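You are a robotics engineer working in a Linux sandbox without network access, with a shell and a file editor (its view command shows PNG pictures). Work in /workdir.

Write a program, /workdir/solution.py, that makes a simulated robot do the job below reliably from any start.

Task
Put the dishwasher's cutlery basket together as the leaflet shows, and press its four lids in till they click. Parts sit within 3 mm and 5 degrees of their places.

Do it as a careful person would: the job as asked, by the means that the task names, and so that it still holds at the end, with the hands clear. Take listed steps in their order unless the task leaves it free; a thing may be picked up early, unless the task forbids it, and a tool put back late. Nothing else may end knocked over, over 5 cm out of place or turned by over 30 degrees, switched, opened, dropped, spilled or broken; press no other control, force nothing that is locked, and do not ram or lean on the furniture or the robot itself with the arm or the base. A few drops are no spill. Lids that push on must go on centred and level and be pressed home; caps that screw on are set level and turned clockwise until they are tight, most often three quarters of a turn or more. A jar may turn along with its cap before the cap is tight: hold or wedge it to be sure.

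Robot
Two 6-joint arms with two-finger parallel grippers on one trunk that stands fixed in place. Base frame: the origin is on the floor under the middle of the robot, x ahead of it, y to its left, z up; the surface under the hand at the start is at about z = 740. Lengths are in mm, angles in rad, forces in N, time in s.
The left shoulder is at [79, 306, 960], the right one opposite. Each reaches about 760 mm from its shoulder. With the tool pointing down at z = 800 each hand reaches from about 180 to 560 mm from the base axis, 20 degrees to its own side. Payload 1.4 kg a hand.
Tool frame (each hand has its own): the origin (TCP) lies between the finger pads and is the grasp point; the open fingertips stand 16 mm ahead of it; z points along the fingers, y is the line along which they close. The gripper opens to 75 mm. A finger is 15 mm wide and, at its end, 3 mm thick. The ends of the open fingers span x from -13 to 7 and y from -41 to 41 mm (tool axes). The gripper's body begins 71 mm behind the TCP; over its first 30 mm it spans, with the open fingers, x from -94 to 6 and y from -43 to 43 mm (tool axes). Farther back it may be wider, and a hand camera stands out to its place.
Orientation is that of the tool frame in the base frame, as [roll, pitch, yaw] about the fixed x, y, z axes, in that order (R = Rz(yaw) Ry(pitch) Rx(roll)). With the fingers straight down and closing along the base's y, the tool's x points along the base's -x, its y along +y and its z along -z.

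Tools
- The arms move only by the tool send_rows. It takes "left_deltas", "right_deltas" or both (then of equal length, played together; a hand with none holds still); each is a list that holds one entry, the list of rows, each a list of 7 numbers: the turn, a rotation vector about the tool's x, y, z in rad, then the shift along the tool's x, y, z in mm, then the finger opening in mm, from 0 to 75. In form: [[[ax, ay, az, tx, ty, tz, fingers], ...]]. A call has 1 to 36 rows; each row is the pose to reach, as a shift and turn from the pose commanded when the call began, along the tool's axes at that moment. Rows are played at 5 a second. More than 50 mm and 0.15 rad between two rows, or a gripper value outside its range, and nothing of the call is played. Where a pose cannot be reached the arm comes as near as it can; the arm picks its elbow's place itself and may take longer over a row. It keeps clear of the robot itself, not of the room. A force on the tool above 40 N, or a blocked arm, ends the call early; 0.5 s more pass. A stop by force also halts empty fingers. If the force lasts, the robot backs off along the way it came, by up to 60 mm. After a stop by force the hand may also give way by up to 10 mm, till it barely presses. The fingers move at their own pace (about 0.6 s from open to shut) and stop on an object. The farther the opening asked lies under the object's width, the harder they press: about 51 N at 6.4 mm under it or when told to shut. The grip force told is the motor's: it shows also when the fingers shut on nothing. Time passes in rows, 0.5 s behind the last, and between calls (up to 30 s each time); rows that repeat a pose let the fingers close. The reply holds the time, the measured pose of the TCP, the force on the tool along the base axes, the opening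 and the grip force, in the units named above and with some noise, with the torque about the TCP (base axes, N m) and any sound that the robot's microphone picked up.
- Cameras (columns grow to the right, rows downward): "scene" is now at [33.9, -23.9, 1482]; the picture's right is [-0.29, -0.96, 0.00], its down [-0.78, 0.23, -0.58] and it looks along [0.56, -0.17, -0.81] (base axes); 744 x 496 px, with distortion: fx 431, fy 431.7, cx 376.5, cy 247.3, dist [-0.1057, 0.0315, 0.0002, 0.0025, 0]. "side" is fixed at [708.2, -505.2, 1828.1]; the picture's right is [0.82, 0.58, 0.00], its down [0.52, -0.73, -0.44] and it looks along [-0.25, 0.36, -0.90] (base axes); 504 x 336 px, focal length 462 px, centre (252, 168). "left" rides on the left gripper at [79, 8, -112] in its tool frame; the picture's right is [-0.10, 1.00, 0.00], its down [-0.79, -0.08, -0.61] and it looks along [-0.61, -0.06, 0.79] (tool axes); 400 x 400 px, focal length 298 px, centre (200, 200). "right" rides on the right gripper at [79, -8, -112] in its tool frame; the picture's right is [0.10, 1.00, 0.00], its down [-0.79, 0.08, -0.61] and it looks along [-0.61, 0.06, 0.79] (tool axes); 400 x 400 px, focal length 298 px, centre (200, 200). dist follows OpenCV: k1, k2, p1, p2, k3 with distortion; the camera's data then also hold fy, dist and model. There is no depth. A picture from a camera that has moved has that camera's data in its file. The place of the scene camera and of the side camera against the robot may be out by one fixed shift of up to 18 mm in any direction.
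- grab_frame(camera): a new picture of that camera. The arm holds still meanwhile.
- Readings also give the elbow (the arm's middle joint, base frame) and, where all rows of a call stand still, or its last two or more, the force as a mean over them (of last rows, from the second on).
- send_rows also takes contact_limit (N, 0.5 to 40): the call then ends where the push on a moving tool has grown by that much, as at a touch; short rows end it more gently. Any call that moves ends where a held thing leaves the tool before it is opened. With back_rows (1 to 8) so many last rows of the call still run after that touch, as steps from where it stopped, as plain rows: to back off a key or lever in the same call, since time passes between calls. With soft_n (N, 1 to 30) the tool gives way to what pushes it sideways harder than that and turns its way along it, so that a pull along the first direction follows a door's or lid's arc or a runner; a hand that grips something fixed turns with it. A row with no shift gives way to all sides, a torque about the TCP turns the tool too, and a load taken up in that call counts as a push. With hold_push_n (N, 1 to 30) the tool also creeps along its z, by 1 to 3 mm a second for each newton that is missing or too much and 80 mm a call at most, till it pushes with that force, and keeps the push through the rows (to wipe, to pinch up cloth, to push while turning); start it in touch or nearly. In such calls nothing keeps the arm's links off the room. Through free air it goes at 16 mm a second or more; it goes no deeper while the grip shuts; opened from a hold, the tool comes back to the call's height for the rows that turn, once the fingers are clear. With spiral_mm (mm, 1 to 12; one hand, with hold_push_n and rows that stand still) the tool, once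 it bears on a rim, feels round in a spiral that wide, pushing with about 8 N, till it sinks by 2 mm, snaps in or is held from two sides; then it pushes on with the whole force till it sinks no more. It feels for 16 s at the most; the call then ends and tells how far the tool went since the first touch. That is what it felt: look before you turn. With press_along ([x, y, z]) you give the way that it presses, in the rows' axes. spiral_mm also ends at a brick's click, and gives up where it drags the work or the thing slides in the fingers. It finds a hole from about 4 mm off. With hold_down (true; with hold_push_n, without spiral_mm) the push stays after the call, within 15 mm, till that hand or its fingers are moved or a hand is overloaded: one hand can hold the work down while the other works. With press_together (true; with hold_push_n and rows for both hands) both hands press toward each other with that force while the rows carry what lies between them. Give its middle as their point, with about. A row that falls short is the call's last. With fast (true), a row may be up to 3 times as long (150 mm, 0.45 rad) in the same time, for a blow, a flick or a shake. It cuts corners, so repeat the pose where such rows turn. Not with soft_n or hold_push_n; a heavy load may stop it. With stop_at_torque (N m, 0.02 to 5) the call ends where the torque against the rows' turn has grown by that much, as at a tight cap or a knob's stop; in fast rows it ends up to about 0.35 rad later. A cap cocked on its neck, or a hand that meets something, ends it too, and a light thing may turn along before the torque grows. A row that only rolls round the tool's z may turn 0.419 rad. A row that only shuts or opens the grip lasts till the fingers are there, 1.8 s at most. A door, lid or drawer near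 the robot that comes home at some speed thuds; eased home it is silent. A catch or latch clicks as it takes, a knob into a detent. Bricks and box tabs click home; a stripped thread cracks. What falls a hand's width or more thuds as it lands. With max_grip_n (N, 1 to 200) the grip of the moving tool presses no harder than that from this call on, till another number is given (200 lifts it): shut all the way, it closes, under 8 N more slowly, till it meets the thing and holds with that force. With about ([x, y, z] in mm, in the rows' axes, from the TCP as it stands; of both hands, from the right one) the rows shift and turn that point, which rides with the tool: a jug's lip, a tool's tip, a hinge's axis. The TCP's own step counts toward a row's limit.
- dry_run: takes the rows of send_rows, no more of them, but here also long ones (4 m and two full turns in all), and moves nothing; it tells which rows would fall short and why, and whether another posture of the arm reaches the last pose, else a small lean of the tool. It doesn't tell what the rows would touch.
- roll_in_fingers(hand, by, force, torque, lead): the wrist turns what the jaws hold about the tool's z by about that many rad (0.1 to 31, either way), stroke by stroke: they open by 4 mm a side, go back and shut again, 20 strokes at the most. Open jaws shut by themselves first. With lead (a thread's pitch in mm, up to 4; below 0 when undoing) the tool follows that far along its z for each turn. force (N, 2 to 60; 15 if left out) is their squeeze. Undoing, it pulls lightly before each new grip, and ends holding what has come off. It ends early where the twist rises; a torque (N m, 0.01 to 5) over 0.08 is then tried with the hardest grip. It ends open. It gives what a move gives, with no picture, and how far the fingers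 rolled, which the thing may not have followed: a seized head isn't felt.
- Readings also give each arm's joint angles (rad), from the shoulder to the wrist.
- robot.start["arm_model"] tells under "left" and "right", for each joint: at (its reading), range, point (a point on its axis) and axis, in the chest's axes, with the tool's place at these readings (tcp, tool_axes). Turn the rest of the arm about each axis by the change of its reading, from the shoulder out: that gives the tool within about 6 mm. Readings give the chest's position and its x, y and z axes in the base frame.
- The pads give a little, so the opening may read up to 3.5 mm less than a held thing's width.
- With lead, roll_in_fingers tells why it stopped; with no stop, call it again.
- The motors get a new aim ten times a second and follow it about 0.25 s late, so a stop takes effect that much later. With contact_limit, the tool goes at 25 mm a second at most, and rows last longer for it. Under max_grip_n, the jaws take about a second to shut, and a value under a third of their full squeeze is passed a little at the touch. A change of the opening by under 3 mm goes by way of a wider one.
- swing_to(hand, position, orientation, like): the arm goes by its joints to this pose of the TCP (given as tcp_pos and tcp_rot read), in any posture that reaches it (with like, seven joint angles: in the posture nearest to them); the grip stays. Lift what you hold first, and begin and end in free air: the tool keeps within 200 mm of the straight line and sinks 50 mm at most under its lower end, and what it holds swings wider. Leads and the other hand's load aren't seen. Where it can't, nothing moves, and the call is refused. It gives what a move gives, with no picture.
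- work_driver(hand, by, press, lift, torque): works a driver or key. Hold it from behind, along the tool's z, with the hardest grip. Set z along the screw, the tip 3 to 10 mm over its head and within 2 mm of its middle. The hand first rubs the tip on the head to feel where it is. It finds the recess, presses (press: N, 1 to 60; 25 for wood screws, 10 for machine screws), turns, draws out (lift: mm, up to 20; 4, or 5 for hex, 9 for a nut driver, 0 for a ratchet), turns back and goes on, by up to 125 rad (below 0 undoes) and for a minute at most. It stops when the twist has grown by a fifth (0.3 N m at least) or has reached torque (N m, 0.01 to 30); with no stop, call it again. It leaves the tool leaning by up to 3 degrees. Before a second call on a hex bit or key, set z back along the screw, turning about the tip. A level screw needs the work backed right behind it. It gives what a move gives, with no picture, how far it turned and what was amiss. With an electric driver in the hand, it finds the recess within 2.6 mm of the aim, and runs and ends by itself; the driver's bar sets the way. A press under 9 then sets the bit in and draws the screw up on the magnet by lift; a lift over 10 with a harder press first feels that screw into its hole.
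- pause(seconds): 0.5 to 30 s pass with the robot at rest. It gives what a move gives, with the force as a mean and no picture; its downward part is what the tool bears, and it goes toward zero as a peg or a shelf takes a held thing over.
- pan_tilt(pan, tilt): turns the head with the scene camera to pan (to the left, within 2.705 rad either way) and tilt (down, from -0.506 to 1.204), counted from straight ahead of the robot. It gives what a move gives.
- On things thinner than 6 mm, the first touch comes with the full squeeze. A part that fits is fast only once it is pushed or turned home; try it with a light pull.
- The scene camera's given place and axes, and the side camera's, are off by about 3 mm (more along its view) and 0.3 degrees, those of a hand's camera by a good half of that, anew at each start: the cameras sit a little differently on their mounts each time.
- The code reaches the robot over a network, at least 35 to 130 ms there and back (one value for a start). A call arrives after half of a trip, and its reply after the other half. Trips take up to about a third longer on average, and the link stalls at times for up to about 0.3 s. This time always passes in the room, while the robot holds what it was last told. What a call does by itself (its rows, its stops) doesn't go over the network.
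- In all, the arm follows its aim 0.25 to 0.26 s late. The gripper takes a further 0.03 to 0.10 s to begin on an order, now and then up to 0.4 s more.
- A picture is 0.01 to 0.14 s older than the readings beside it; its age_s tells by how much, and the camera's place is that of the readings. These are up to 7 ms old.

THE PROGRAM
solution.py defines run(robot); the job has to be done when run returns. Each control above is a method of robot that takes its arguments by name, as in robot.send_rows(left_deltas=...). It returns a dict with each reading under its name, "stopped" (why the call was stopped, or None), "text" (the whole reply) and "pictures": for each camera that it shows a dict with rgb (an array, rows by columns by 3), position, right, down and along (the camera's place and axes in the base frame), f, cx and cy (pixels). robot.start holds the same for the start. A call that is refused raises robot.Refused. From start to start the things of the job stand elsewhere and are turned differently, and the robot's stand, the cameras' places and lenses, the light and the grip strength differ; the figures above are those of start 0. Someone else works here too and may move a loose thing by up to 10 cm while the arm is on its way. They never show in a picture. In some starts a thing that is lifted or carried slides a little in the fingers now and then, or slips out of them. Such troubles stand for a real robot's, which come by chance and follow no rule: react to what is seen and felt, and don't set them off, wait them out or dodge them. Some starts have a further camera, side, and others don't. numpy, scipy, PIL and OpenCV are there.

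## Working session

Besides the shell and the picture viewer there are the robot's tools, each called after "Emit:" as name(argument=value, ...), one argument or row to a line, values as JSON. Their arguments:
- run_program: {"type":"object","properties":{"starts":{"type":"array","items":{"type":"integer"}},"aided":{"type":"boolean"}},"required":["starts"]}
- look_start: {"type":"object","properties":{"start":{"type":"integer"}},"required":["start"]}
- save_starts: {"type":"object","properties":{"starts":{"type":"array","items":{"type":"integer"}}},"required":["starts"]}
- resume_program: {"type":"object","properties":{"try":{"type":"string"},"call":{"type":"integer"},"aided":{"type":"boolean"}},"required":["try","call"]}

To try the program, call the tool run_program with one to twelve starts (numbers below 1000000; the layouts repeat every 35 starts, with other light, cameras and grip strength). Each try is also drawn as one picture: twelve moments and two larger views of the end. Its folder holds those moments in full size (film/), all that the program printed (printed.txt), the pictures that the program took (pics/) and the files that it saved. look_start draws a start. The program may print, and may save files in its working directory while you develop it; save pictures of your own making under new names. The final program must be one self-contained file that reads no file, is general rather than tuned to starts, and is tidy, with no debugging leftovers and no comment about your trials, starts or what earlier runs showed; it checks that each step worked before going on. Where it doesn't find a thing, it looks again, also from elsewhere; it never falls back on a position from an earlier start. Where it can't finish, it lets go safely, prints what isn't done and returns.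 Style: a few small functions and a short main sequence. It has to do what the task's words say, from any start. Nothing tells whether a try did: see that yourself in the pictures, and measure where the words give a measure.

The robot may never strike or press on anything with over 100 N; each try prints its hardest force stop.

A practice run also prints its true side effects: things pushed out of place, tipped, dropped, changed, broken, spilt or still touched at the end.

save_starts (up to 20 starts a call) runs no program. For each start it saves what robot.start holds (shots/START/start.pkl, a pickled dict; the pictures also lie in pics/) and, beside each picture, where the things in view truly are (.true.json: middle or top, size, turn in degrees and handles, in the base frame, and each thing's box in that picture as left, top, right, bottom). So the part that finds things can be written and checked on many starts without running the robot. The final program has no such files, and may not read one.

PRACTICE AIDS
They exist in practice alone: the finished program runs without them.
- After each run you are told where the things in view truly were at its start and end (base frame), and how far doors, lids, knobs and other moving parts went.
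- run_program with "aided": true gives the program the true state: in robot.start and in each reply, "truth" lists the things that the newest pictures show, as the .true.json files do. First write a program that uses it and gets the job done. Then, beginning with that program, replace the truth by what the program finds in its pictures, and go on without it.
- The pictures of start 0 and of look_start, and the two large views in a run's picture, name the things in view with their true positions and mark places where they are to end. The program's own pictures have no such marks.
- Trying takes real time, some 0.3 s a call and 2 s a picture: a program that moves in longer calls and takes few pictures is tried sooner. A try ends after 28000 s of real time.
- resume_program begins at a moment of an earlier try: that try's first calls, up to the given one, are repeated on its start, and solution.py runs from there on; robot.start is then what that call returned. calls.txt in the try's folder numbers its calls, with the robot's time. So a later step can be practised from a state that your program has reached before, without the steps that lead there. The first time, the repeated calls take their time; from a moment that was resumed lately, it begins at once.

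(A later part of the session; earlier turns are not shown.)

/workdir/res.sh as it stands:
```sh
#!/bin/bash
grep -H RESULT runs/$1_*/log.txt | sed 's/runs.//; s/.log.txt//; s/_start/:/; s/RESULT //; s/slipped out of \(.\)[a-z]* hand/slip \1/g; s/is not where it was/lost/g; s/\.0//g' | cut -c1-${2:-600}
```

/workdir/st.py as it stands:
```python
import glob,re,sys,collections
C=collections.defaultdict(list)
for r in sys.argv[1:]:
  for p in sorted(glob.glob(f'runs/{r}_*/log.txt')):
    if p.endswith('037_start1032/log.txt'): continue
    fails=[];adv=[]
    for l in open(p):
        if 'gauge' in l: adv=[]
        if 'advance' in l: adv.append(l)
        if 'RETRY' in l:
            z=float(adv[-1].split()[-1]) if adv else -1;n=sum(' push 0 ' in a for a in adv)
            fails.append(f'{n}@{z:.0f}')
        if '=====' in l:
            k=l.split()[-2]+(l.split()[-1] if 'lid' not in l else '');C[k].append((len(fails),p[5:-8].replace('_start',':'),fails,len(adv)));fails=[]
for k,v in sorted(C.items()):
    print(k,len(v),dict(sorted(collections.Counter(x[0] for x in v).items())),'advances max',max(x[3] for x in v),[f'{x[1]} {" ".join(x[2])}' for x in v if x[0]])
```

Emit:
run_program(
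  starts=[1084,1085,1086,1087,1088,1089,1090,1091,1092,1093,1094,1095],
)

```text
start 1084: the program ran to its end; ended at 534 s after 302 calls; force stops 0; side effects: none; picture: runs/046_start1084/film.png
truly, at the start (base frame, mm): dishwasher cutlery basket middle [480.0, -113.0, 787.0], turned -116.0 degrees; basket divider middle [448.0, 131.0, 787.0], turned -3.0 degrees; basket divider middle [446.0, 91.0, 787.0], turned -3.0 degrees; basket divider middle [444.0, 52.0, 787.0], turned -3.0 degrees; basket handle middle [499.0, -333.0, 813.0], turned -19.0 degrees; slotted basket lid middle [578.0, 133.0, 751.0], turned 99.0 degrees; slotted basket lid middle [343.0, 61.0, 751.0], turned 89.0 degrees; slotted basket lid middle [289.0, -167.0, 751.0], turned -73.0 degrees; slotted basket lid middle [308.0, -313.0, 751.0], turned 153.0 degrees; gear cover middle [278.0, 451.0, 752.0], turned -90.0 degrees; bronze foot bearing middle [375.0, 406.0, 746.0], turned -90.0 degrees; thumb nut middle [375.0, 466.0, 747.0], turned -90.0 degrees; toothed window arm middle [274.0, 280.0, 746.0], turned -88.0 degrees; toothed window arm middle [358.0, 280.0, 746.0], turned -93.0 degrees; handle stand middle [499.0, -333.0, 751.0], turned -19.0 degrees; spacer ring middle [450.0, 261.0, 744.0], turned -90.0 degrees
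truly, at the end (base frame, mm): dishwasher cutlery basket middle [434.0, -134.0, 787.0], turned -135.0 degrees; basket divider middle [468.0, -100.0, 785.0], turned -45.0 degrees; basket divider middle [434.0, -134.0, 785.0], turned -45.0 degrees; basket divider middle [399.0, -169.0, 785.0], turned -45.0 degrees; basket handle middle [434.0, -135.0, 811.0], turned 45.0 degrees; slotted basket lid middle [451.0, -79.0, 838.0], turned 45.0 degrees; slotted basket lid middle [489.0, -117.0, 838.0], turned 45.0 degrees; slotted basket lid middle [379.0, -152.0, 838.0], turned 45.0 degrees; slotted basket lid middle [417.0, -190.0, 838.0], turned 46.0 degrees; gear cover middle [278.0, 451.0, 752.0], turned -90.0 degrees; toothed window arm middle [274.0, 280.0, 746.0], turned -88.0 degrees; bronze foot bearing middle [375.0, 406.0, 746.0], turned -90.0 degrees; thumb nut middle [375.0, 466.0, 747.0], turned -90.0 degrees; toothed window arm middle [358.0, 280.0, 746.0], turned -93.0 degrees; spacer ring middle [450.0, 261.0, 744.0], turned -90.0 degrees; bamboo linen tray middle [450.0, -555.0, 762.0], turned -90.0 degrees
the basket is put together
606 s

start 1085: the program ran to its end; ended at 569 s after 330 calls; force stops 0; side effects: none; picture: runs/046_start1085/film.png
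truly, at the start (base frame, mm): dishwasher cutlery basket middle [560.0, -107.0, 787.0], turned -95.0 degrees; basket divider middle [535.0, 136.0, 787.0], turned 9.0 degrees; basket divider middle [542.0, 97.0, 787.0], turned 9.0 degrees; basket divider middle [548.0, 57.0, 787.0], turned 9.0 degrees; basket handle middle [528.0, -315.0, 813.0], turned 27.0 degrees; slotted basket lid middle [314.0, 127.0, 751.0], turned -176.0 degrees; slotted basket lid middle [417.0, -120.0, 751.0], turned -117.0 degrees; slotted basket lid middle [350.0, -226.0, 751.0], turned 9.0 degrees; slotted basket lid middle [372.0, -321.0, 751.0], turned 4.0 degrees; gear cover middle [328.0, 451.0, 752.0], turned -90.0 degrees; toothed window arm middle [324.0, 280.0, 746.0], turned -88.0 degrees; bronze foot bearing middle [425.0, 406.0, 746.0], turned -90.0 degrees; thumb nut middle [425.0, 466.0, 747.0], turned -90.0 degrees; toothed window arm middle [408.0, 280.0, 746.0], turned -93.0 degrees; handle stand middle [528.0, -315.0, 751.0], turned 27.0 degrees; spacer ring middle [500.0, 261.0, 744.0], turned -90.0 degrees
truly, at the end (base frame, mm): dishwasher cutlery basket middle [414.0, -77.0, 787.0], turned -105.0 degrees; basket divider middle [426.0, -29.0, 785.0], turned -15.0 degrees; basket divider middle [413.0, -77.0, 785.0], turned -15.0 degrees; basket divider middle [401.0, -125.0, 785.0], turned -15.0 degrees; basket handle middle [414.0, -77.0, 811.0], turned 75.0 degrees; slotted basket lid middle [452.0, -34.0, 838.0], turned -105.0 degrees; slotted basket lid middle [375.0, -120.0, 838.0], turned -105.0 degrees; slotted basket lid middle [427.0, -134.0, 838.0], turned 76.0 degrees; slotted basket lid middle [401.0, -21.0, 838.0], turned -104.0 degrees; gear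 cover middle [328.0, 451.0, 752.0], turned -90.0 degrees; toothed window arm middle [324.0, 280.0, 746.0], turned -88.0 degrees; bronze foot bearing middle [425.0, 406.0, 746.0], turned -90.0 degrees; thumb nut middle [425.0, 466.0, 747.0], turned -90.0 degrees; toothed window arm middle [408.0, 280.0, 746.0], turned -93.0 degrees; gear top plate middle [328.0, 651.0, 748.0], turned -92.0 degrees; spacer ring middle [500.0, 261.0, 744.0], turned -90.0 degrees
the basket is put together
714 s

start 1086: the program ran to its end; ended at 699 s after 378 calls; force stops 0; side effects: none; picture: runs/046_start1086/film.png
truly, at the start (base frame, mm): dishwasher cutlery basket middle [430.0, -94.0, 787.0], turned 34.0 degrees; basket divider middle [415.0, 136.0, 787.0], turned 4.0 degrees; basket divider middle [418.0, 96.0, 787.0], turned 4.0 degrees; basket divider middle [421.0, 56.0, 787.0], turned 4.0 degrees; basket handle middle [438.0, -308.0, 813.0], turned 0.0 degrees; slotted basket lid middle [209.0, -135.0, 751.0], turned -16.0 degrees; slotted basket lid middle [231.0, 149.0, 751.0], turned -131.0 degrees; slotted basket lid middle [223.0, 34.0, 751.0], turned 98.0 degrees; slotted basket lid middle [274.0, -276.0, 751.0], turned -119.0 degrees; bronze foot bearing middle [325.0, 456.0, 746.0], turned -90.0 degrees; toothed window arm middle [308.0, 330.0, 746.0], turned -93.0 degrees; gear cover middle [228.0, 501.0, 752.0], turned -90.0 degrees; toothed window arm middle [224.0, 330.0, 746.0], turned -88.0 degrees; thumb nut middle [325.0, 516.0, 747.0], turned -90.0 degrees; spacer ring middle [400.0, 311.0, 744.0], turned -90.0 degrees; track shoe middle [460.0, 311.0, 746.0], turned -90.0 degrees
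truly, at the end (base frame, mm): dishwasher cutlery basket middle [432.0, -103.0, 787.0], turned -3.0 degrees; basket divider middle [383.0, -100.0, 785.0], turned -93.0 degrees; basket divider middle [432.0, -102.0, 785.0], turned 87.0 degrees; basket divider middle [480.0, -105.0, 785.0], turned 87.0 degrees; basket handle middle [432.0, -102.0, 811.0], turned -3.0 degrees; slotted basket lid middle [382.0, -73.0, 838.0], turned -3.0 degrees; slotted basket lid middle [485.0, -78.0, 838.0], turned 178.0 degrees; slotted basket lid middle [482.0, -132.0, 838.0], turned 177.0 degrees; slotted basket lid middle [379.0, -127.0, 838.0], turned 177.0 degrees; toothed window arm middle [224.0, 330.0, 746.0], turned -88.0 degrees; toothed window arm middle [308.0, 330.0, 746.0], turned -93.0 degrees; gear cover middle [228.0, 501.0, 752.0], turned -90.0 degrees; thumb nut middle [325.0, 516.0, 747.0], turned -90.0 degrees; spacer ring middle [400.0, 311.0, 744.0], turned -90.0 degrees; bamboo linen tray middle [400.0, -505.0, 762.0], turned -90.0 degrees; handle stand middle [438.0, -308.0, 751.0], turned 0.0 degrees
trouble: the lid is not where it was
the basket is put together
800 s

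start 1087: the program ran to its end; ended at 568 s after 327 calls; force stops 0; side effects: none; picture: runs/046_start1087/film.png
truly, at the start (base frame, mm): dishwasher cutlery basket middle [498.0, 5.0, 787.0], turned -64.0 degrees; basket divider middle [488.0, 287.0, 787.0], turned -16.0 degrees; basket divider middle [476.0, 249.0, 787.0], turned -16.0 degrees; basket divider middle [465.0, 211.0, 787.0], turned -16.0 degrees; basket handle middle [498.0, -187.0, 813.0], turned 2.0 degrees; slotted basket lid middle [297.0, 210.0, 751.0], turned 18.0 degrees; slotted basket lid middle [269.0, 108.0, 751.0], turned -80.0 degrees; slotted basket lid middle [328.0, -8.0, 751.0], turned 136.0 degrees; slotted basket lid middle [342.0, -132.0, 751.0], turned -100.0 degrees; toothed window arm middle [274.0, 430.0, 746.0], turned -88.0 degrees; toothed window arm middle [358.0, 430.0, 746.0], turned -93.0 degrees; gear cover middle [278.0, 601.0, 752.0], turned -90.0 degrees; bronze foot bearing middle [375.0, 556.0, 746.0], turned -90.0 degrees; thumb nut middle [375.0, 616.0, 747.0], turned -90.0 degrees; spacer ring middle [450.0, 411.0, 744.0], turned -90.0 degrees; handle stand middle [498.0, -187.0, 751.0], turned 2.0 degrees
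truly, at the end (base frame, mm): dishwasher cutlery basket middle [488.0, 3.0, 787.0], turned -92.0 degrees; basket divider middle [490.0, 52.0, 785.0], turned -2.0 degrees; basket divider middle [488.0, 3.0, 785.0], turned -2.0 degrees; basket divider middle [487.0, -46.0, 785.0], turned -1.0 degrees; basket handle middle [489.0, 3.0, 811.0], turned 88.0 degrees; slotted basket lid middle [460.0, -47.0, 838.0], turned 88.0 degrees; slotted basket lid middle [463.0, 55.0, 838.0], turned 89.0 degrees; slotted basket lid middle [516.0, 54.0, 838.0], turned 88.0 degrees; slotted basket lid middle [514.0, -49.0, 838.0], turned -92.0 degrees; toothed window arm middle [358.0, 430.0, 746.0], turned -93.0 degrees; bamboo linen tray middle [450.0, -405.0, 762.0], turned -90.0 degrees; gear cover middle [278.0, 601.0, 752.0], turned -90.0 degrees; spacer ring middle [450.0, 411.0, 744.0], turned -90.0 degrees; bronze foot bearing middle [375.0, 556.0, 746.0], turned -90.0 degrees; spacer ring middle [450.0, 353.0, 744.0], turned -90.0 degrees; thumb nut middle [375.0, 616.0, 747.0], turned -90.0 degrees
the basket is put together
698 s

start 1088: the program ran to its end; ended at 566 s after 328 calls; force stops 0; side effects: none; picture: runs/046_start1088/film.png
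truly, at the start (base frame, mm): dishwasher cutlery basket middle [560.0, -34.0, 787.0], turned -89.0 degrees; basket divider middle [541.0, 187.0, 787.0], turned 0.0 degrees; basket divider middle [541.0, 147.0, 787.0], turned 0.0 degrees; basket divider middle [542.0, 107.0, 787.0], turned 0.0 degrees; basket handle middle [545.0, -309.0, 813.0], turned -6.0 degrees; slotted basket lid middle [396.0, 180.0, 751.0], turned 28.0 degrees; slotted basket lid middle [300.0, 27.0, 751.0], turned -88.0 degrees; slotted basket lid middle [423.0, -98.0, 751.0], turned -92.0 degrees; slotted basket lid middle [323.0, -163.0, 751.0], turned -75.0 degrees; gear cover middle [328.0, 501.0, 752.0], turned -90.0 degrees; toothed window arm middle [323.0, 330.0, 746.0], turned -88.0 degrees; bronze foot bearing middle [425.0, 456.0, 746.0], turned -90.0 degrees; toothed window arm middle [407.0, 330.0, 746.0], turned -93.0 degrees; thumb nut middle [425.0, 516.0, 747.0], turned -90.0 degrees; spacer ring middle [500.0, 311.0, 744.0], turned -90.0 degrees; handle stand middle [545.0, -309.0, 751.0], turned -6.0 degrees
truly, at the end (base frame, mm): dishwasher cutlery basket middle [457.0, -59.0, 787.0], turned -103.0 degrees; basket divider middle [468.0, -11.0, 785.0], turned -13.0 degrees; basket divider middle [457.0, -59.0, 785.0], turned -13.0 degrees; basket divider middle [446.0, -107.0, 785.0], turned -13.0 degrees; basket handle middle [457.0, -59.0, 811.0], turned 77.0 degrees; slotted basket lid middle [443.0, -3.0, 838.0], turned 77.0 degrees; slotted basket lid middle [471.0, -115.0, 838.0], turned -103.0 degrees; slotted basket lid middle [495.0, -15.0, 838.0], turned -103.0 degrees; slotted basket lid middle [419.0, -103.0, 838.0], turned 77.0 degrees; toothed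 window arm middle [323.0, 330.0, 746.0], turned -88.0 degrees; gear cover middle [328.0, 501.0, 752.0], turned -90.0 degrees; toothed window arm middle [407.0, 330.0, 746.0], turned -93.0 degrees; bronze foot bearing middle [425.0, 456.0, 746.0], turned -90.0 degrees; thumb nut middle [425.0, 516.0, 747.0], turned -90.0 degrees; bamboo linen tray middle [500.0, -505.0, 762.0], turned -90.0 degrees; spacer ring middle [500.0, 311.0, 744.0], turned -90.0 degrees
the basket is put together
726 s

start 1089: the program ran to its end; ended at 638 s after 356 calls; force stops 0; side effects: none; picture: runs/046_start1089/film.png
truly, at the start (base frame, mm): dishwasher cutlery basket middle [530.0, -61.0, 787.0], turned -89.0 degrees; basket divider middle [512.0, 178.0, 787.0], turned 17.0 degrees; basket divider middle [523.0, 139.0, 787.0], turned 17.0 degrees; basket divider middle [535.0, 101.0, 787.0], turned 17.0 degrees; basket handle middle [561.0, -245.0, 813.0], turned -4.0 degrees; slotted basket lid middle [339.0, 183.0, 751.0], turned 123.0 degrees; slotted basket lid middle [379.0, 33.0, 751.0], turned -53.0 degrees; slotted basket lid middle [345.0, -148.0, 751.0], turned 136.0 degrees; slotted basket lid middle [353.0, -267.0, 751.0], turned 38.0 degrees; gear cover middle [328.0, 501.0, 752.0], turned -90.0 degrees; toothed window arm middle [323.0, 330.0, 746.0], turned -88.0 degrees; bronze foot bearing middle [425.0, 456.0, 746.0], turned -90.0 degrees; toothed window arm middle [407.0, 330.0, 746.0], turned -93.0 degrees; thumb nut middle [425.0, 516.0, 747.0], turned -90.0 degrees; spacer ring middle [500.0, 311.0, 744.0], turned -90.0 degrees; gear top plate middle [328.0, 701.0, 748.0], turned -92.0 degrees
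truly, at the end (base frame, mm): dishwasher cutlery basket middle [438.0, -59.0, 787.0], turned -106.0 degrees; basket divider middle [451.0, -11.0, 785.0], turned -16.0 degrees; basket divider middle [438.0, -59.0, 785.0], turned -16.0 degrees; basket divider middle [424.0, -106.0, 785.0], turned -16.0 degrees; basket handle middle [438.0, -59.0, 811.0], turned 74.0 degrees; slotted basket lid middle [427.0, -2.0, 838.0], turned 74.0 degrees; slotted basket lid middle [478.0, -17.0, 838.0], turned 74.0 degrees; slotted basket lid middle [398.0, -101.0, 838.0], turned -106.0 degrees; slotted basket lid middle [450.0, -116.0, 838.0], turned 74.0 degrees; toothed window arm middle [323.0, 330.0, 746.0], turned -88.0 degrees; gear cover middle [328.0, 501.0, 752.0], turned -90.0 degrees; toothed window arm middle [407.0, 330.0, 746.0], turned -93.0 degrees; bronze foot bearing middle [425.0, 456.0, 746.0], turned -90.0 degrees; thumb nut middle [425.0, 516.0, 747.0], turned -90.0 degrees; spacer ring middle [500.0, 311.0, 744.0], turned -90.0 degrees; bamboo linen tray middle [500.0, -505.0, 762.0], turned -90.0 degrees
the basket is put together
741 s

start 1090: the program ran to its end; ended at 647 s after 352 calls; force stops 0; side effects: none; picture: runs/046_start1090/film.png
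truly, at the start (base frame, mm): dishwasher cutlery basket middle [565.0, -23.0, 787.0], turned -3.0 degrees; basket divider middle [487.0, 294.0, 787.0], turned -1.0 degrees; basket divider middle [486.0, 254.0, 787.0], turned -1.0 degrees; basket divider middle [485.0, 214.0, 787.0], turned -1.0 degrees; basket handle middle [563.0, -160.0, 813.0], turned -6.0 degrees; slotted basket lid middle [603.0, 128.0, 751.0], turned 31.0 degrees; slotted basket lid middle [444.0, 128.0, 751.0], turned -149.0 degrees; slotted basket lid middle [376.0, 14.0, 751.0], turned -176.0 degrees; slotted basket lid middle [374.0, -134.0, 751.0], turned -104.0 degrees; toothed window arm middle [373.0, 430.0, 746.0], turned -88.0 degrees; gear cover middle [378.0, 601.0, 752.0], turned -90.0 degrees; toothed window arm middle [457.0, 430.0, 746.0], turned -93.0 degrees; bronze foot bearing middle [475.0, 556.0, 746.0], turned -90.0 degrees; handle stand middle [563.0, -160.0, 751.0], turned -6.0 degrees; thumb nut middle [475.0, 616.0, 747.0], turned -90.0 degrees; spacer ring middle [550.0, 411.0, 744.0], turned -90.0 degrees
truly, at the end (base frame, mm): dishwasher cutlery basket middle [440.0, -2.0, 787.0], turned -1.0 degrees; basket divider middle [489.0, -3.0, 785.0], turned -91.0 degrees; basket divider middle [390.0, -1.0, 785.0], turned -91.0 degrees; basket divider middle [439.0, -2.0, 785.0], turned -91.0 degrees; basket handle middle [440.0, -2.0, 811.0], turned -1.0 degrees; slotted basket lid middle [389.0, 26.0, 838.0], turned -1.0 degrees; slotted basket lid middle [388.0, -28.0, 838.0], turned 179.0 degrees; slotted basket lid middle [492.0, 24.0, 838.0], turned 179.0 degrees; slotted basket lid middle [491.0, -30.0, 838.0], turned -1.0 degrees; toothed window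 arm middle [373.0, 430.0, 746.0], turned -88.0 degrees; toothed window arm middle [457.0, 430.0, 746.0], turned -93.0 degrees; gear cover middle [378.0, 601.0, 752.0], turned -90.0 degrees; bronze foot bearing middle [475.0, 556.0, 746.0], turned -90.0 degrees; divider stand middle [486.0, 255.0, 751.0], turned -1.0 degrees; bamboo linen tray middle [550.0, -405.0, 762.0], turned -90.0 degrees; spacer ring middle [550.0, 411.0, 744.0], turned -90.0 degrees
trouble: the lid is not where it was
the basket is put together
787 s

start 1091: the program ran to its end; ended at 656 s after 373 calls; force stops 0; side effects: none; picture: runs/046_start1091/film.png
truly, at the start (base frame, mm): dishwasher cutlery basket middle [513.0, -12.0, 787.0], turned 93.0 degrees; basket divider middle [523.0, 243.0, 787.0], turned -1.0 degrees; basket divider middle [522.0, 203.0, 787.0], turned -1.0 degrees; basket divider middle [521.0, 163.0, 787.0], turned -1.0 degrees; basket handle middle [429.0, -224.0, 813.0], turned -29.0 degrees; slotted basket lid middle [385.0, 106.0, 751.0], turned -61.0 degrees; slotted basket lid middle [384.0, -52.0, 751.0], turned 73.0 degrees; slotted basket lid middle [279.0, -95.0, 751.0], turned 160.0 degrees; slotted basket lid middle [274.0, -233.0, 751.0], turned 141.0 degrees; toothed window arm middle [274.0, 380.0, 746.0], turned -88.0 degrees; toothed window arm middle [358.0, 380.0, 746.0], turned -93.0 degrees; gear cover middle [278.0, 551.0, 752.0], turned -90.0 degrees; handle stand middle [429.0, -224.0, 751.0], turned -29.0 degrees; bronze foot bearing middle [375.0, 506.0, 746.0], turned -90.0 degrees; thumb nut middle [375.0, 566.0, 747.0], turned -90.0 degrees; spacer ring middle [450.0, 361.0, 744.0], turned -90.0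 degrees
truly, at the end (base frame, mm): dishwasher cutlery basket middle [478.0, -5.0, 787.0], turned 91.0 degrees; basket divider middle [477.0, 45.0, 785.0], turned 1.0 degrees; basket divider middle [478.0, -4.0, 785.0], turned 1.0 degrees; basket divider middle [478.0, -53.0, 785.0], turned 1.0 degrees; basket handle middle [478.0, -4.0, 811.0], turned 91.0 degrees; slotted basket lid middle [505.0, -56.0, 838.0], turned 91.0 degrees; slotted basket lid middle [450.0, 46.0, 838.0], turned 91.0 degrees; slotted basket lid middle [504.0, 47.0, 838.0], turned -89.0 degrees; slotted basket lid middle [452.0, -57.0, 838.0], turned 91.0 degrees; toothed window arm middle [274.0, 380.0, 746.0], turned -88.0 degrees; toothed window arm middle [358.0, 380.0, 746.0], turned -93.0 degrees; gear cover middle [278.0, 551.0, 752.0], turned -90.0 degrees; bronze foot bearing middle [375.0, 506.0, 746.0], turned -90.0 degrees; bamboo linen tray middle [450.0, -455.0, 762.0], turned -90.0 degrees; spacer ring middle [450.0, 361.0, 744.0], turned -90.0 degrees; thumb nut middle [375.0, 566.0, 747.0], turned -90.0 degrees
trouble: the lid does not come down on the table
the basket is put together
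765 s

start 1092: the program ran to its end; ended at 588 s after 315 calls; force stops 0; side effects: none; picture: runs/046_start1092/film.png
truly, at the start (base frame, mm): dishwasher cutlery basket middle [507.0, -75.0, 787.0], turned -115.0 degrees; basket divider middle [445.0, 198.0, 787.0], turned 0.0 degrees; basket divider middle [445.0, 158.0, 787.0], turned 0.0 degrees; basket divider middle [445.0, 118.0, 787.0], turned 0.0 degrees; basket handle middle [510.0, -274.0, 813.0], turned -7.0 degrees; slotted basket lid middle [304.0, 161.0, 751.0], turned -10.0 degrees; slotted basket lid middle [342.0, -124.0, 751.0], turned 179.0 degrees; slotted basket lid middle [306.0, 26.0, 751.0], turned 165.0 degrees; slotted basket lid middle [355.0, -288.0, 751.0], turned 83.0 degrees; toothed window arm middle [274.0, 330.0, 746.0], turned -88.0 degrees; gear cover middle [278.0, 501.0, 752.0], turned -90.0 degrees; toothed window arm middle [358.0, 330.0, 746.0], turned -93.0 degrees; bronze foot bearing middle [375.0, 456.0, 746.0], turned -90.0 degrees; thumb nut middle [375.0, 516.0, 747.0], turned -90.0 degrees; spacer ring middle [450.0, 311.0, 744.0], turned -90.0 degrees; spacer ring middle [450.0, 253.0, 744.0], turned -90.0 degrees
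truly, at the end (base frame, mm): dishwasher cutlery basket middle [471.0, -50.0, 787.0], turned -92.0 degrees; basket divider middle [472.0, 0.0, 785.0], turned -2.0 degrees; basket divider middle [471.0, -50.0, 785.0], turned -2.0 degrees; basket divider middle [469.0, -99.0, 785.0], turned -2.0 degrees; basket handle middle [471.0, -49.0, 811.0], turned 88.0 degrees; slotted basket lid middle [446.0, 3.0, 838.0], turned 88.0 degrees; slotted basket lid middle [496.0, -102.0, 838.0], turned 88.0 degrees; slotted basket lid middle [500.0, 1.0, 838.0], turned -93.0 degrees; slotted basket lid middle [442.0, -100.0, 838.0], turned 88.0 degrees; toothed window arm middle [274.0, 330.0, 746.0], turned -88.0 degrees; gear cover middle [278.0, 501.0, 752.0], turned -90.0 degrees; toothed window arm middle [358.0, 330.0, 746.0], turned -93.0 degrees; bronze foot bearing middle [375.0, 456.0, 746.0], turned -90.0 degrees; thumb nut middle [375.0, 516.0, 747.0], turned -90.0 degrees; spacer ring middle [450.0, 311.0, 744.0], turned -90.0 degrees; bamboo linen tray middle [450.0, -505.0, 762.0], turned -90.0 degrees
trouble: the basket is not where it was
the basket is put together
743 s

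start 1093: the program ran to its end; ended at 525 s after 294 calls; force stops 0; side effects: none; picture: runs/046_start1093/film.png
truly, at the start (base frame, mm): dishwasher cutlery basket middle [489.0, -47.0, 787.0], turned -94.0 degrees; basket divider middle [459.0, 221.0, 787.0], turned 36.0 degrees; basket divider middle [482.0, 188.0, 787.0], turned 36.0 degrees; basket divider middle [506.0, 156.0, 787.0], turned 36.0 degrees; basket handle middle [560.0, -221.0, 813.0], turned -7.0 degrees; slotted basket lid middle [341.0, 229.0, 751.0], turned -157.0 degrees; slotted basket lid middle [355.0, 105.0, 751.0], turned 77.0 degrees; slotted basket lid middle [292.0, -46.0, 751.0], turned 156.0 degrees; slotted basket lid middle [303.0, -221.0, 751.0], turned -61.0 degrees; divider stand middle [482.0, 188.0, 751.0], turned 36.0 degrees; handle stand middle [560.0, -221.0, 751.0], turned -7.0 degrees; spacer ring middle [450.0, 303.0, 744.0], turned -90.0 degrees; toothed window arm middle [274.0, 380.0, 746.0], turned -88.0 degrees; bamboo linen tray middle [450.0, -455.0, 762.0], turned -90.0 degrees; track shoe middle [510.0, 303.0, 746.0], turned -90.0 degrees; toothed window arm middle [358.0, 380.0, 746.0], turned -93.0 degrees
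truly, at the end (base frame, mm): dishwasher cutlery basket middle [460.0, -22.0, 787.0], turned -89.0 degrees; basket divider middle [460.0, 27.0, 785.0], turned 1.0 degrees; basket divider middle [461.0, -23.0, 785.0], turned 1.0 degrees; basket divider middle [461.0, -71.0, 785.0], turned 1.0 degrees; basket handle middle [461.0, -22.0, 811.0], turned 91.0 degrees; slotted basket lid middle [434.0, -74.0, 838.0], turned -89.0 degrees; slotted basket lid middle [433.0, 29.0, 838.0], turned 91.0 degrees; slotted basket lid middle [487.0, 30.0, 838.0], turned -90.0 degrees; slotted basket lid middle [488.0, -73.0, 838.0], turned -89.0 degrees; toothed window arm middle [274.0, 380.0, 746.0], turned -88.0 degrees; toothed window arm middle [358.0, 380.0, 746.0], turned -93.0 degrees; gear cover middle [278.0, 551.0, 752.0], turned -90.0 degrees; bronze foot bearing middle [375.0, 506.0, 746.0], turned -90.0 degrees; bamboo linen tray middle [450.0, -455.0, 762.0], turned -90.0 degrees; spacer ring middle [450.0, 361.0, 744.0], turned -90.0 degrees; thumb nut middle [375.0, 566.0, 747.0], turned -90.0 degrees
the basket is put together
670 s

start 1094: the program ran to its end; ended at 690 s after 397 calls; force stops 0; side effects: none; picture: runs/046_start1094/film.png
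truly, at the start (base frame, mm): dishwasher cutlery basket middle [543.0, -71.0, 787.0], turned -87.0 degrees; basket divider middle [467.0, 162.0, 787.0], turned -26.0 degrees; basket divider middle [450.0, 126.0, 787.0], turned -26.0 degrees; basket divider middle [432.0, 90.0, 787.0], turned -26.0 degrees; basket handle middle [496.0, -286.0, 813.0], turned 11.0 degrees; slotted basket lid middle [305.0, 134.0, 751.0], turned -35.0 degrees; slotted basket lid middle [407.0, -15.0, 751.0], turned 56.0 degrees; slotted basket lid middle [414.0, -180.0, 751.0], turned -100.0 degrees; slotted basket lid middle [321.0, -218.0, 751.0], turned 96.0 degrees; gear cover middle [328.0, 501.0, 752.0], turned -90.0 degrees; toothed window arm middle [324.0, 330.0, 746.0], turned -88.0 degrees; bronze foot bearing middle [425.0, 456.0, 746.0], turned -90.0 degrees; toothed window arm middle [408.0, 330.0, 746.0], turned -93.0 degrees; thumb nut middle [425.0, 516.0, 747.0], turned -90.0 degrees; handle stand middle [496.0, -286.0, 751.0], turned 11.0 degrees; spacer ring middle [500.0, 311.0, 744.0], turned -90.0 degrees
truly, at the end (base frame, mm): dishwasher cutlery basket middle [448.0, -100.0, 787.0], turned -133.0 degrees; basket divider middle [414.0, -135.0, 785.0], turned -43.0 degrees; basket divider middle [448.0, -100.0, 785.0], turned -43.0 degrees; basket divider middle [482.0, -65.0, 785.0], turned -43.0 degrees; basket handle middle [448.0, -100.0, 811.0], turned 47.0 degrees; slotted basket lid middle [464.0, -44.0, 838.0], turned -134.0 degrees; slotted basket lid middle [503.0, -81.0, 838.0], turned 46.0 degrees; slotted basket lid middle [432.0, -156.0, 838.0], turned 47.0 degrees; slotted basket lid middle [393.0, -119.0, 838.0], turned -134.0 degrees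; gear cover middle [328.0, 501.0, 752.0], turned -90.0 degrees; toothed window arm middle [324.0, 330.0, 746.0], turned -88.0 degrees; toothed window arm middle [408.0, 330.0, 746.0], turned -93.0 degrees; thumb nut middle [425.0, 516.0, 747.0], turned -90.0 degrees; handle stand middle [496.0, -286.0, 751.0], turned 11.0 degrees; bamboo linen tray middle [500.0, -505.0, 762.0], turned -90.0 degrees; spacer ring middle [500.0, 311.0, 744.0], turned -90.0 degrees
trouble: the basket is not where it was
the basket is put together
856 s

start 1095: the program ran to its end; ended at 606 s after 336 calls; force stops 0; side effects: none; picture: runs/046_start1095/film.png
truly, at the start (base frame, mm): dishwasher cutlery basket middle [536.0, -50.0, 787.0], turned 80.0 degrees; basket divider middle [537.0, 190.0, 787.0], turned 7.0 degrees; basket divider middle [542.0, 151.0, 787.0], turned 7.0 degrees; basket divider middle [547.0, 111.0, 787.0], turned 7.0 degrees; basket handle middle [525.0, -232.0, 813.0], turned 6.0 degrees; slotted basket lid middle [387.0, 159.0, 751.0], turned 11.0 degrees; slotted basket lid middle [401.0, 7.0, 751.0], turned -115.0 degrees; slotted basket lid middle [309.0, 39.0, 751.0], turned 93.0 degrees; slotted basket lid middle [323.0, -177.0, 751.0], turned -174.0 degrees; toothed window arm middle [324.0, 380.0, 746.0], turned -88.0 degrees; gear cover middle [328.0, 551.0, 752.0], turned -90.0 degrees; toothed window arm middle [408.0, 380.0, 746.0], turned -93.0 degrees; bronze foot bearing middle [425.0, 506.0, 746.0], turned -90.0 degrees; thumb nut middle [425.0, 566.0, 747.0], turned -90.0 degrees; spacer ring middle [500.0, 361.0, 744.0], turned -90.0 degrees; spacer ring middle [500.0, 303.0, 744.0], turned -90.0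 degrees
truly, at the end (base frame, mm): dishwasher cutlery basket middle [452.0, -45.0, 787.0], turned 74.0 degrees; basket divider middle [466.0, 3.0, 785.0], turned -16.0 degrees; basket divider middle [452.0, -45.0, 785.0], turned -16.0 degrees; basket divider middle [438.0, -92.0, 785.0], turned -16.0 degrees; basket handle middle [453.0, -44.0, 811.0], turned 74.0 degrees; slotted basket lid middle [492.0, -3.0, 838.0], turned 74.0 degrees; slotted basket lid middle [464.0, -102.0, 838.0], turned -105.0 degrees; slotted basket lid middle [412.0, -87.0, 838.0], turned -106.0 degrees; slotted basket lid middle [441.0, 12.0, 838.0], turned 74.0 degrees; toothed window arm middle [324.0, 380.0, 746.0], turned -88.0 degrees; toothed window arm middle [408.0, 380.0, 746.0], turned -93.0 degrees; gear cover middle [328.0, 551.0, 752.0], turned -90.0 degrees; bamboo linen tray middle [500.0, -455.0, 762.0], turned -90.0 degrees; handle stand middle [525.0, -232.0, 751.0], turned 6.0 degrees; gear top plate middle [328.0, 751.0, 748.0], turned -92.0 degrees; divider stand middle [542.0, 153.0, 751.0], turned 7.0 degrees
the basket is put together
729 s
```

```bash
cd /workdir; rm -rf old/src_046; cp -r src old/src_046; for s in 1086 1090 1091 1092 1094; do echo "== $s"; grep -B4 -A0 TROUBLE runs/046_start$s/log.txt | sed 's/^\[ *[0-9]* //' | tr -s ' ' | cut -c1-130; grep "found" runs/046_start$s/log.txt | sed 's/^\[ *[0-9]* //' | tr -s ' ' | awk 'NR>7' ; done; grep -c "meet the\|leant" runs/046_*/log.txt | grep -v ":0"; python3 st.py 046
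```

```text
== 1086
c285] plan right lid None [ 210.2 -125.6 766.5] [ 180. -20. -106.] room 0.73
c285] travel right [ 210.2 -125.6 866.5] [ 180. -20. -106.] spare 0.0
c287] see#141 right Thing lid s 3.7 q 0.07 innov [ -0.04 -0.53 -3.19 -3.1 -12.26 -0.48]
c287] see#142 right Thing lid s 4.0 q 0.07 innov [ -0.15 -1.22 -2.97 6.64 -12.72 -0.15]
c287] TROUBLE the lid is not where it was
c295] found lid [ 223.3 -202.7 740. ] [ -0. -0. -18.3] 7 0.56
== 1090
c18] travel right [ 260. -400. 1000.] [180. 0. 180.] spare 58.3
c19] travel left [356.4 8.4 867.3] [ 180. 10. -176.8] spare 42.1
c21] see#84 left Thing lid s 7.5 q 0.11 innov [ -0.43 -0.39 2.58 -15.74 -8.33 3.37]
c21] see#85 left Thing lid s 8.6 q 0.12 innov [ -0.89 -0.91 1.45 -14.35 -19.91 2.12]
c21] TROUBLE the lid is not where it was
c28] found lid [349.2 -44.8 740. ] [-0. -0. 6.] 9 0.58
== 1091
c44] see#91 left Load lid s 24.6 q 0.55 innov [-0.04 -4.42 0.04 1.55 0.55 2.29]
c44] gauge [-0.06 -4.39 0.06 -0.49 0.22 -1.51] width 22.7
c46] advance push 0 short 9.8 err [ 0.24 -0.23 -0.18 0.37 1.02 9.49] z 7.5
c47] advance push 1.5 short 8.2 err [-0.07 -0.23 0.07 0.42 0.48 8.01] z 6.0
c47] TROUBLE the lid does not come down on the table
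== 1092
c20] see#77 right Thing basket s 83.2 q 0.45 innov [ 0.62 0.7 -0.32 1.38 -5.33 -0.59]
c20] see#78 right Thing basket s 86.5 q 0.47 innov [ 0.24 0.39 -0.06 -0.23 0.11 -0.08]
c22] see#79 right Thing basket s 103.2 q 0.51 innov [-0.02 0.36 -0.01 0.33 -0.23 -0.3 ]
c26] grasp basket miss [ 0.16 0.2 -0.1 0.72 0.09 0.45] after [-0.07 0.21 -0.09 0.34 1.14 0.1 ] width 6.6
c26] TROUBLE the basket is not where it was
c42] found basket [497.1 -68.3 740. ] [ 0. 0. 65.4] 68 0.31
== 1094
c36] see#95 right Thing basket s 63.1 q 0.36 innov [-0.44 -0.09 -0.17 0.8 -1.86 -6.96]
c36] see#96 right Thing basket s 64.8 q 0.37 innov [ 0.13 0.15 0.05 -0.48 0.97 -1.06]
c40] see#97 right Thing basket s 10.4 q 0.05 innov [-0.42 0.03 -0.18 2.83 -2.17 -2.75]
c40] see#98 right Thing basket s 18.3 q 0.09 innov [-0.92 -0.13 -0.17 2.98 5.58 -7.82]
c40] TROUBLE the basket is not where it was
c55] found basket [ 499.7 -126.2 740. ] [ -0. -0. -89.7] 72 0.37
runs/046_start1086/log.txt:4
divider0 12 {0: 12} advances max 14 []
divider1 12 {0: 11, 1: 1} advances max 15 ['046:1095 2@93']
divider2 12 {0: 11, 1: 1} advances max 14 ['046:1090 2@95']
handle3 12 {0: 11, 1: 1} advances max 14 ['046:1087 2@93']
lid 48 {0: 46, 1: 2} advances max 9 ['046:1088 2@93', '046:1091 1@101']
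```

```bash
cd /workdir; grep -n "meet the\|leant" runs/046_start1086/log.txt; cat final.sh build.sh; wc -l src/*; cat src/0_doc.txt
```

```text
359:[ 759 c352]   !! None ["left hand out of reach, approached as far as the arm can: row 5 (row 5: the arm would meet the robot's body; short by 3.0 mm and 0.0 rad)"]
360:[ 760 c353]   !! None ["left hand out of reach, approached as far as the arm can: row 1 (row 1: the arm would meet the robot's body; short by 10.0 mm and 0.017 rad)"]
361:[ 760 c354]   !! None ["left hand out of reach, approached as far as the arm can: row 1 (row 1: the arm would meet the robot's body; short by 11.0 mm and 0.017 rad)"]
362:[ 761 c355]   !! None ["left hand out of reach, approached as far as the arm can: row 1 (row 1: the arm would meet the robot's body; short by 11.0 mm and 0.017 rad)"]
#!/bin/bash
# final build: no debugging lines
cd /workdir; (cat src/0_doc.txt; cat src/[a-z]_*.py | grep -v '#DBG') > solution.py; python3 -m py_compile solution.py && grep -n "LOG\|SHOW\|JOINTS\|fmt(\|open(" solution.py; wc -l solution.py
#!/bin/bash
# usage: build.sh [extra files]
cd /workdir; cat src/[a-z]_*.py "$@" > solution.py; python3 -m py_compile solution.py
    5 src/0_doc.txt
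   91 src/a_geometry.py
  138 src/b_parts.py
  181 src/c_vision.py
  202 src/d_arm.py
  150 src/e_cell.py
  143 src/f_find.py
  534 src/g_job.py
   99 src/h_main.py
 1543 total
"""Puts the cutlery basket together: three dividers, then the handle, then four lids pressed in till they click.

The parts are found and followed by fitting their edges to the pictures of the hand cameras. A Kalman filter takes from
these fits where the things stand, how a part lies in the fingers, and by how much the arms' readings are off.
"""
```

```bash
cd /workdir; sed -n 335,380p runs/046_start1086/log.txt | cut -c1-260
```

```text
[ 702 c316] travel right [ 259.  -301.1  866.3] [-180.    22.    89.9] spare 0.0
[ 707 c319]   see#159 right Thing lid s 54.5 q 0.86 innov [-1.56  0.64 -0.12  0.11 -0.83 -1.42]
[ 710 c323]   see#160 right Thing lid s 51.9 q 0.81 innov [-0.67  0.08  0.24 -0.05  0.42 -0.47]
[ 712 c326] grasp lid miss [-0.42 -0.11 -0.16 -0.22  0.35  0.79] after [-0.11 -0.12 -0.11 -0.49 -0.65  0.69] width 5.8
[ 715 c327] travel right [ 377.5 -150.9  963.3] [-176.7   30.2  -91.7] spare 9.4
[ 725 c330]   see#161 right Thing basket s 79.8 q 0.41 innov [1.07 0.14 0.5  0.65 7.51 1.04]
[ 729 c330]   see#162 right Thing basket s 79.4 q 0.4 innov [ 0.26  0.02 -0.04  0.09  0.58 -0.25]
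[ 729 c330]   see#163 right Load lid s 36.9 q 0.67 innov [ 1.07 -0.05 -0.13  0.12  0.25 -0.62]
[ 729 c330] gauge [ 0.03 -1.02  0.04  0.52 -0.04  0.66] width 5.8
[ 736 c335]   see#164 right Thing basket s 102.0 q 0.44 innov [ 0.31  0.11  0.02 -0.17  0.88  0.17]
[ 738 c337]    advance push 0 short 0.2 err [-0.15  0.19  0.06 -0.02 -0.19  0.03] z 96.4
[ 740 c338]    advance push 0 short 0.8 err [-0.02 -0.14  0.36  1.19  0.71  0.68] z 90.6
[ 741 c339]    advance push 0 short 1.9 err [ 0.09  0.02  0.14 -0.24 -0.16  1.8 ] z 88.3
[ 743 c340]    advance push 5 short 1.1 err [-0.09  0.22  0.11 -0.5  -0.76  0.86] z 87.3
[ 744 c341]   !! None ['heard: snap']
[ 744 c341]    advance push 10 short -0.4 err [-0.32  0.26 -0.1  -1.02 -1.5  -0.78] z 85.7
[ 745 c342]    advance push 1 short 0.5 err [-0.03  0.22 -0.01 -0.79 -0.25  0.27] z 86.7
[ 745 c342] ===== done lid 4
[ 748 c345]   see#165 right Thing basket s 121.4 q 0.48 innov [ 0.16 -0.03 -0.09 -0.46  0.25  0.58]
[ 749 c345] plan left lid None [ 226.9 -190.5  766.3] [180.   22.   71.6] room 0.38
[ 749 c345] travel right [ 260. -400. 1000.] [180.   0. 180.] spare 0.0
[ 751 c346] travel left [ 226.9 -190.5  866.3] [180.   22.   71.6] spare 5.8
[ 756 c348]   see#166 left Thing lid s 60.2 q 0.98 innov [-0.33  0.14 -0.67 -4.59 -1.35  0.26]
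[ 758 c351]   see#167 left Thing lid s 57.2 q 0.92 innov [-0.49  0.1  -0.07 -0.32 -0.53  0.15]
[ 759 c352]   !! None ["left hand out of reach, approached as far as the arm can: row 5 (row 5: the arm would meet the robot's body; short by 3.0 mm and 0.0 rad)"]
[ 760 c353]   !! None ["left hand out of reach, approached as far as the arm can: row 1 (row 1: the arm would meet the robot's body; short by 10.0 mm and 0.017 rad)"]
[ 760 c354]   !! None ["left hand out of reach, approached as far as the arm can: row 1 (row 1: the arm would meet the robot's body; short by 11.0 mm and 0.017 rad)"]
[ 761 c355]   !! None ["left hand out of reach, approached as far as the arm can: row 1 (row 1: the arm would meet the robot's body; short by 11.0 mm and 0.017 rad)"]
[ 761 c356] grasp lid miss [-0.13  0.23 -0.18 -0.33  0.09 -3.71] after [-0.03  0.11  0.03 -0.4   0.13 -3.67] width 5.6
[ 764 c357] travel left [383.  -43.9 967.2] [176.7  29.9  85.4] spare 0.0
[ 768 c359]   see#168 left Thing basket s 79.6 q 0.45 innov [ 0.14  0.21  0.17  0.27  0.51 -5.74]
[ 771 c359]   see#169 left Thing basket s 78.8 q 0.44 innov [-0.04 -0.12  0.03  0.2  -0.13 -0.26]
[ 771 c359]   see#170 left Load lid s 38.9 q 0.7 innov [ 0.6  -0.17 -0.14  0.24 -0.45 -0.05]
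[ 771 c359] gauge [ 0.09 -0.57  0.    0.76 -0.08 -0.1 ] width 5.6
[ 779 c364]   see#171 left Thing basket s 133.1 q 0.55 innov [-0.02  0.05 -0.12 -2.19 -2.69  0.62]
[ 783 c367]    advance push 0 short 2.2 err [ 0.09 -0.05 -0.13 -0.29  0.12  2.17] z 98.4
[ 784 c368]    advance push 0.7 short -2.4 err [-0.41 -0.23  0.34  1.57 -2.65 -2.38] z 93.4
[ 787 c369]    advance push 0 short 1.4 err [ 0.23  0.35  0.02 -0.    0.49  1.03] z 90.8
[ 788 c370]    advance push 0 short 2.2 err [ 0.22  0.19  0.13 -0.04 -0.71  1.93] z 88.2
[ 790 c371]    advance push 5 short 1.0 err [-0.19 -0.05 -0.03  0.9  -0.89  0.86] z 87.1
[ 791 c372]    advance push 10 short -0.1 err [-0.31 -0.1   0.01  0.89 -2.16 -0.34] z 85.9
[ 792 c373]   !! None ['heard: snap']
[ 792 c373]    advance push 15 short -1.6 err [-0.49 -0.25 -0.06  1.81 -2.83 -2.06] z 84.2
[ 794 c374]    advance push 1 short 0.8 err [ 0.08 -0.23  0.02  0.49 -0.78  0.61] z 86.9
[ 794 c374] ===== done lid 5
[ 797 c377]   see#172 left Thing basket s 139.1 q 0.55 innov [ 0.07 -0.    0.06  0.04  0.22  0.56]
```

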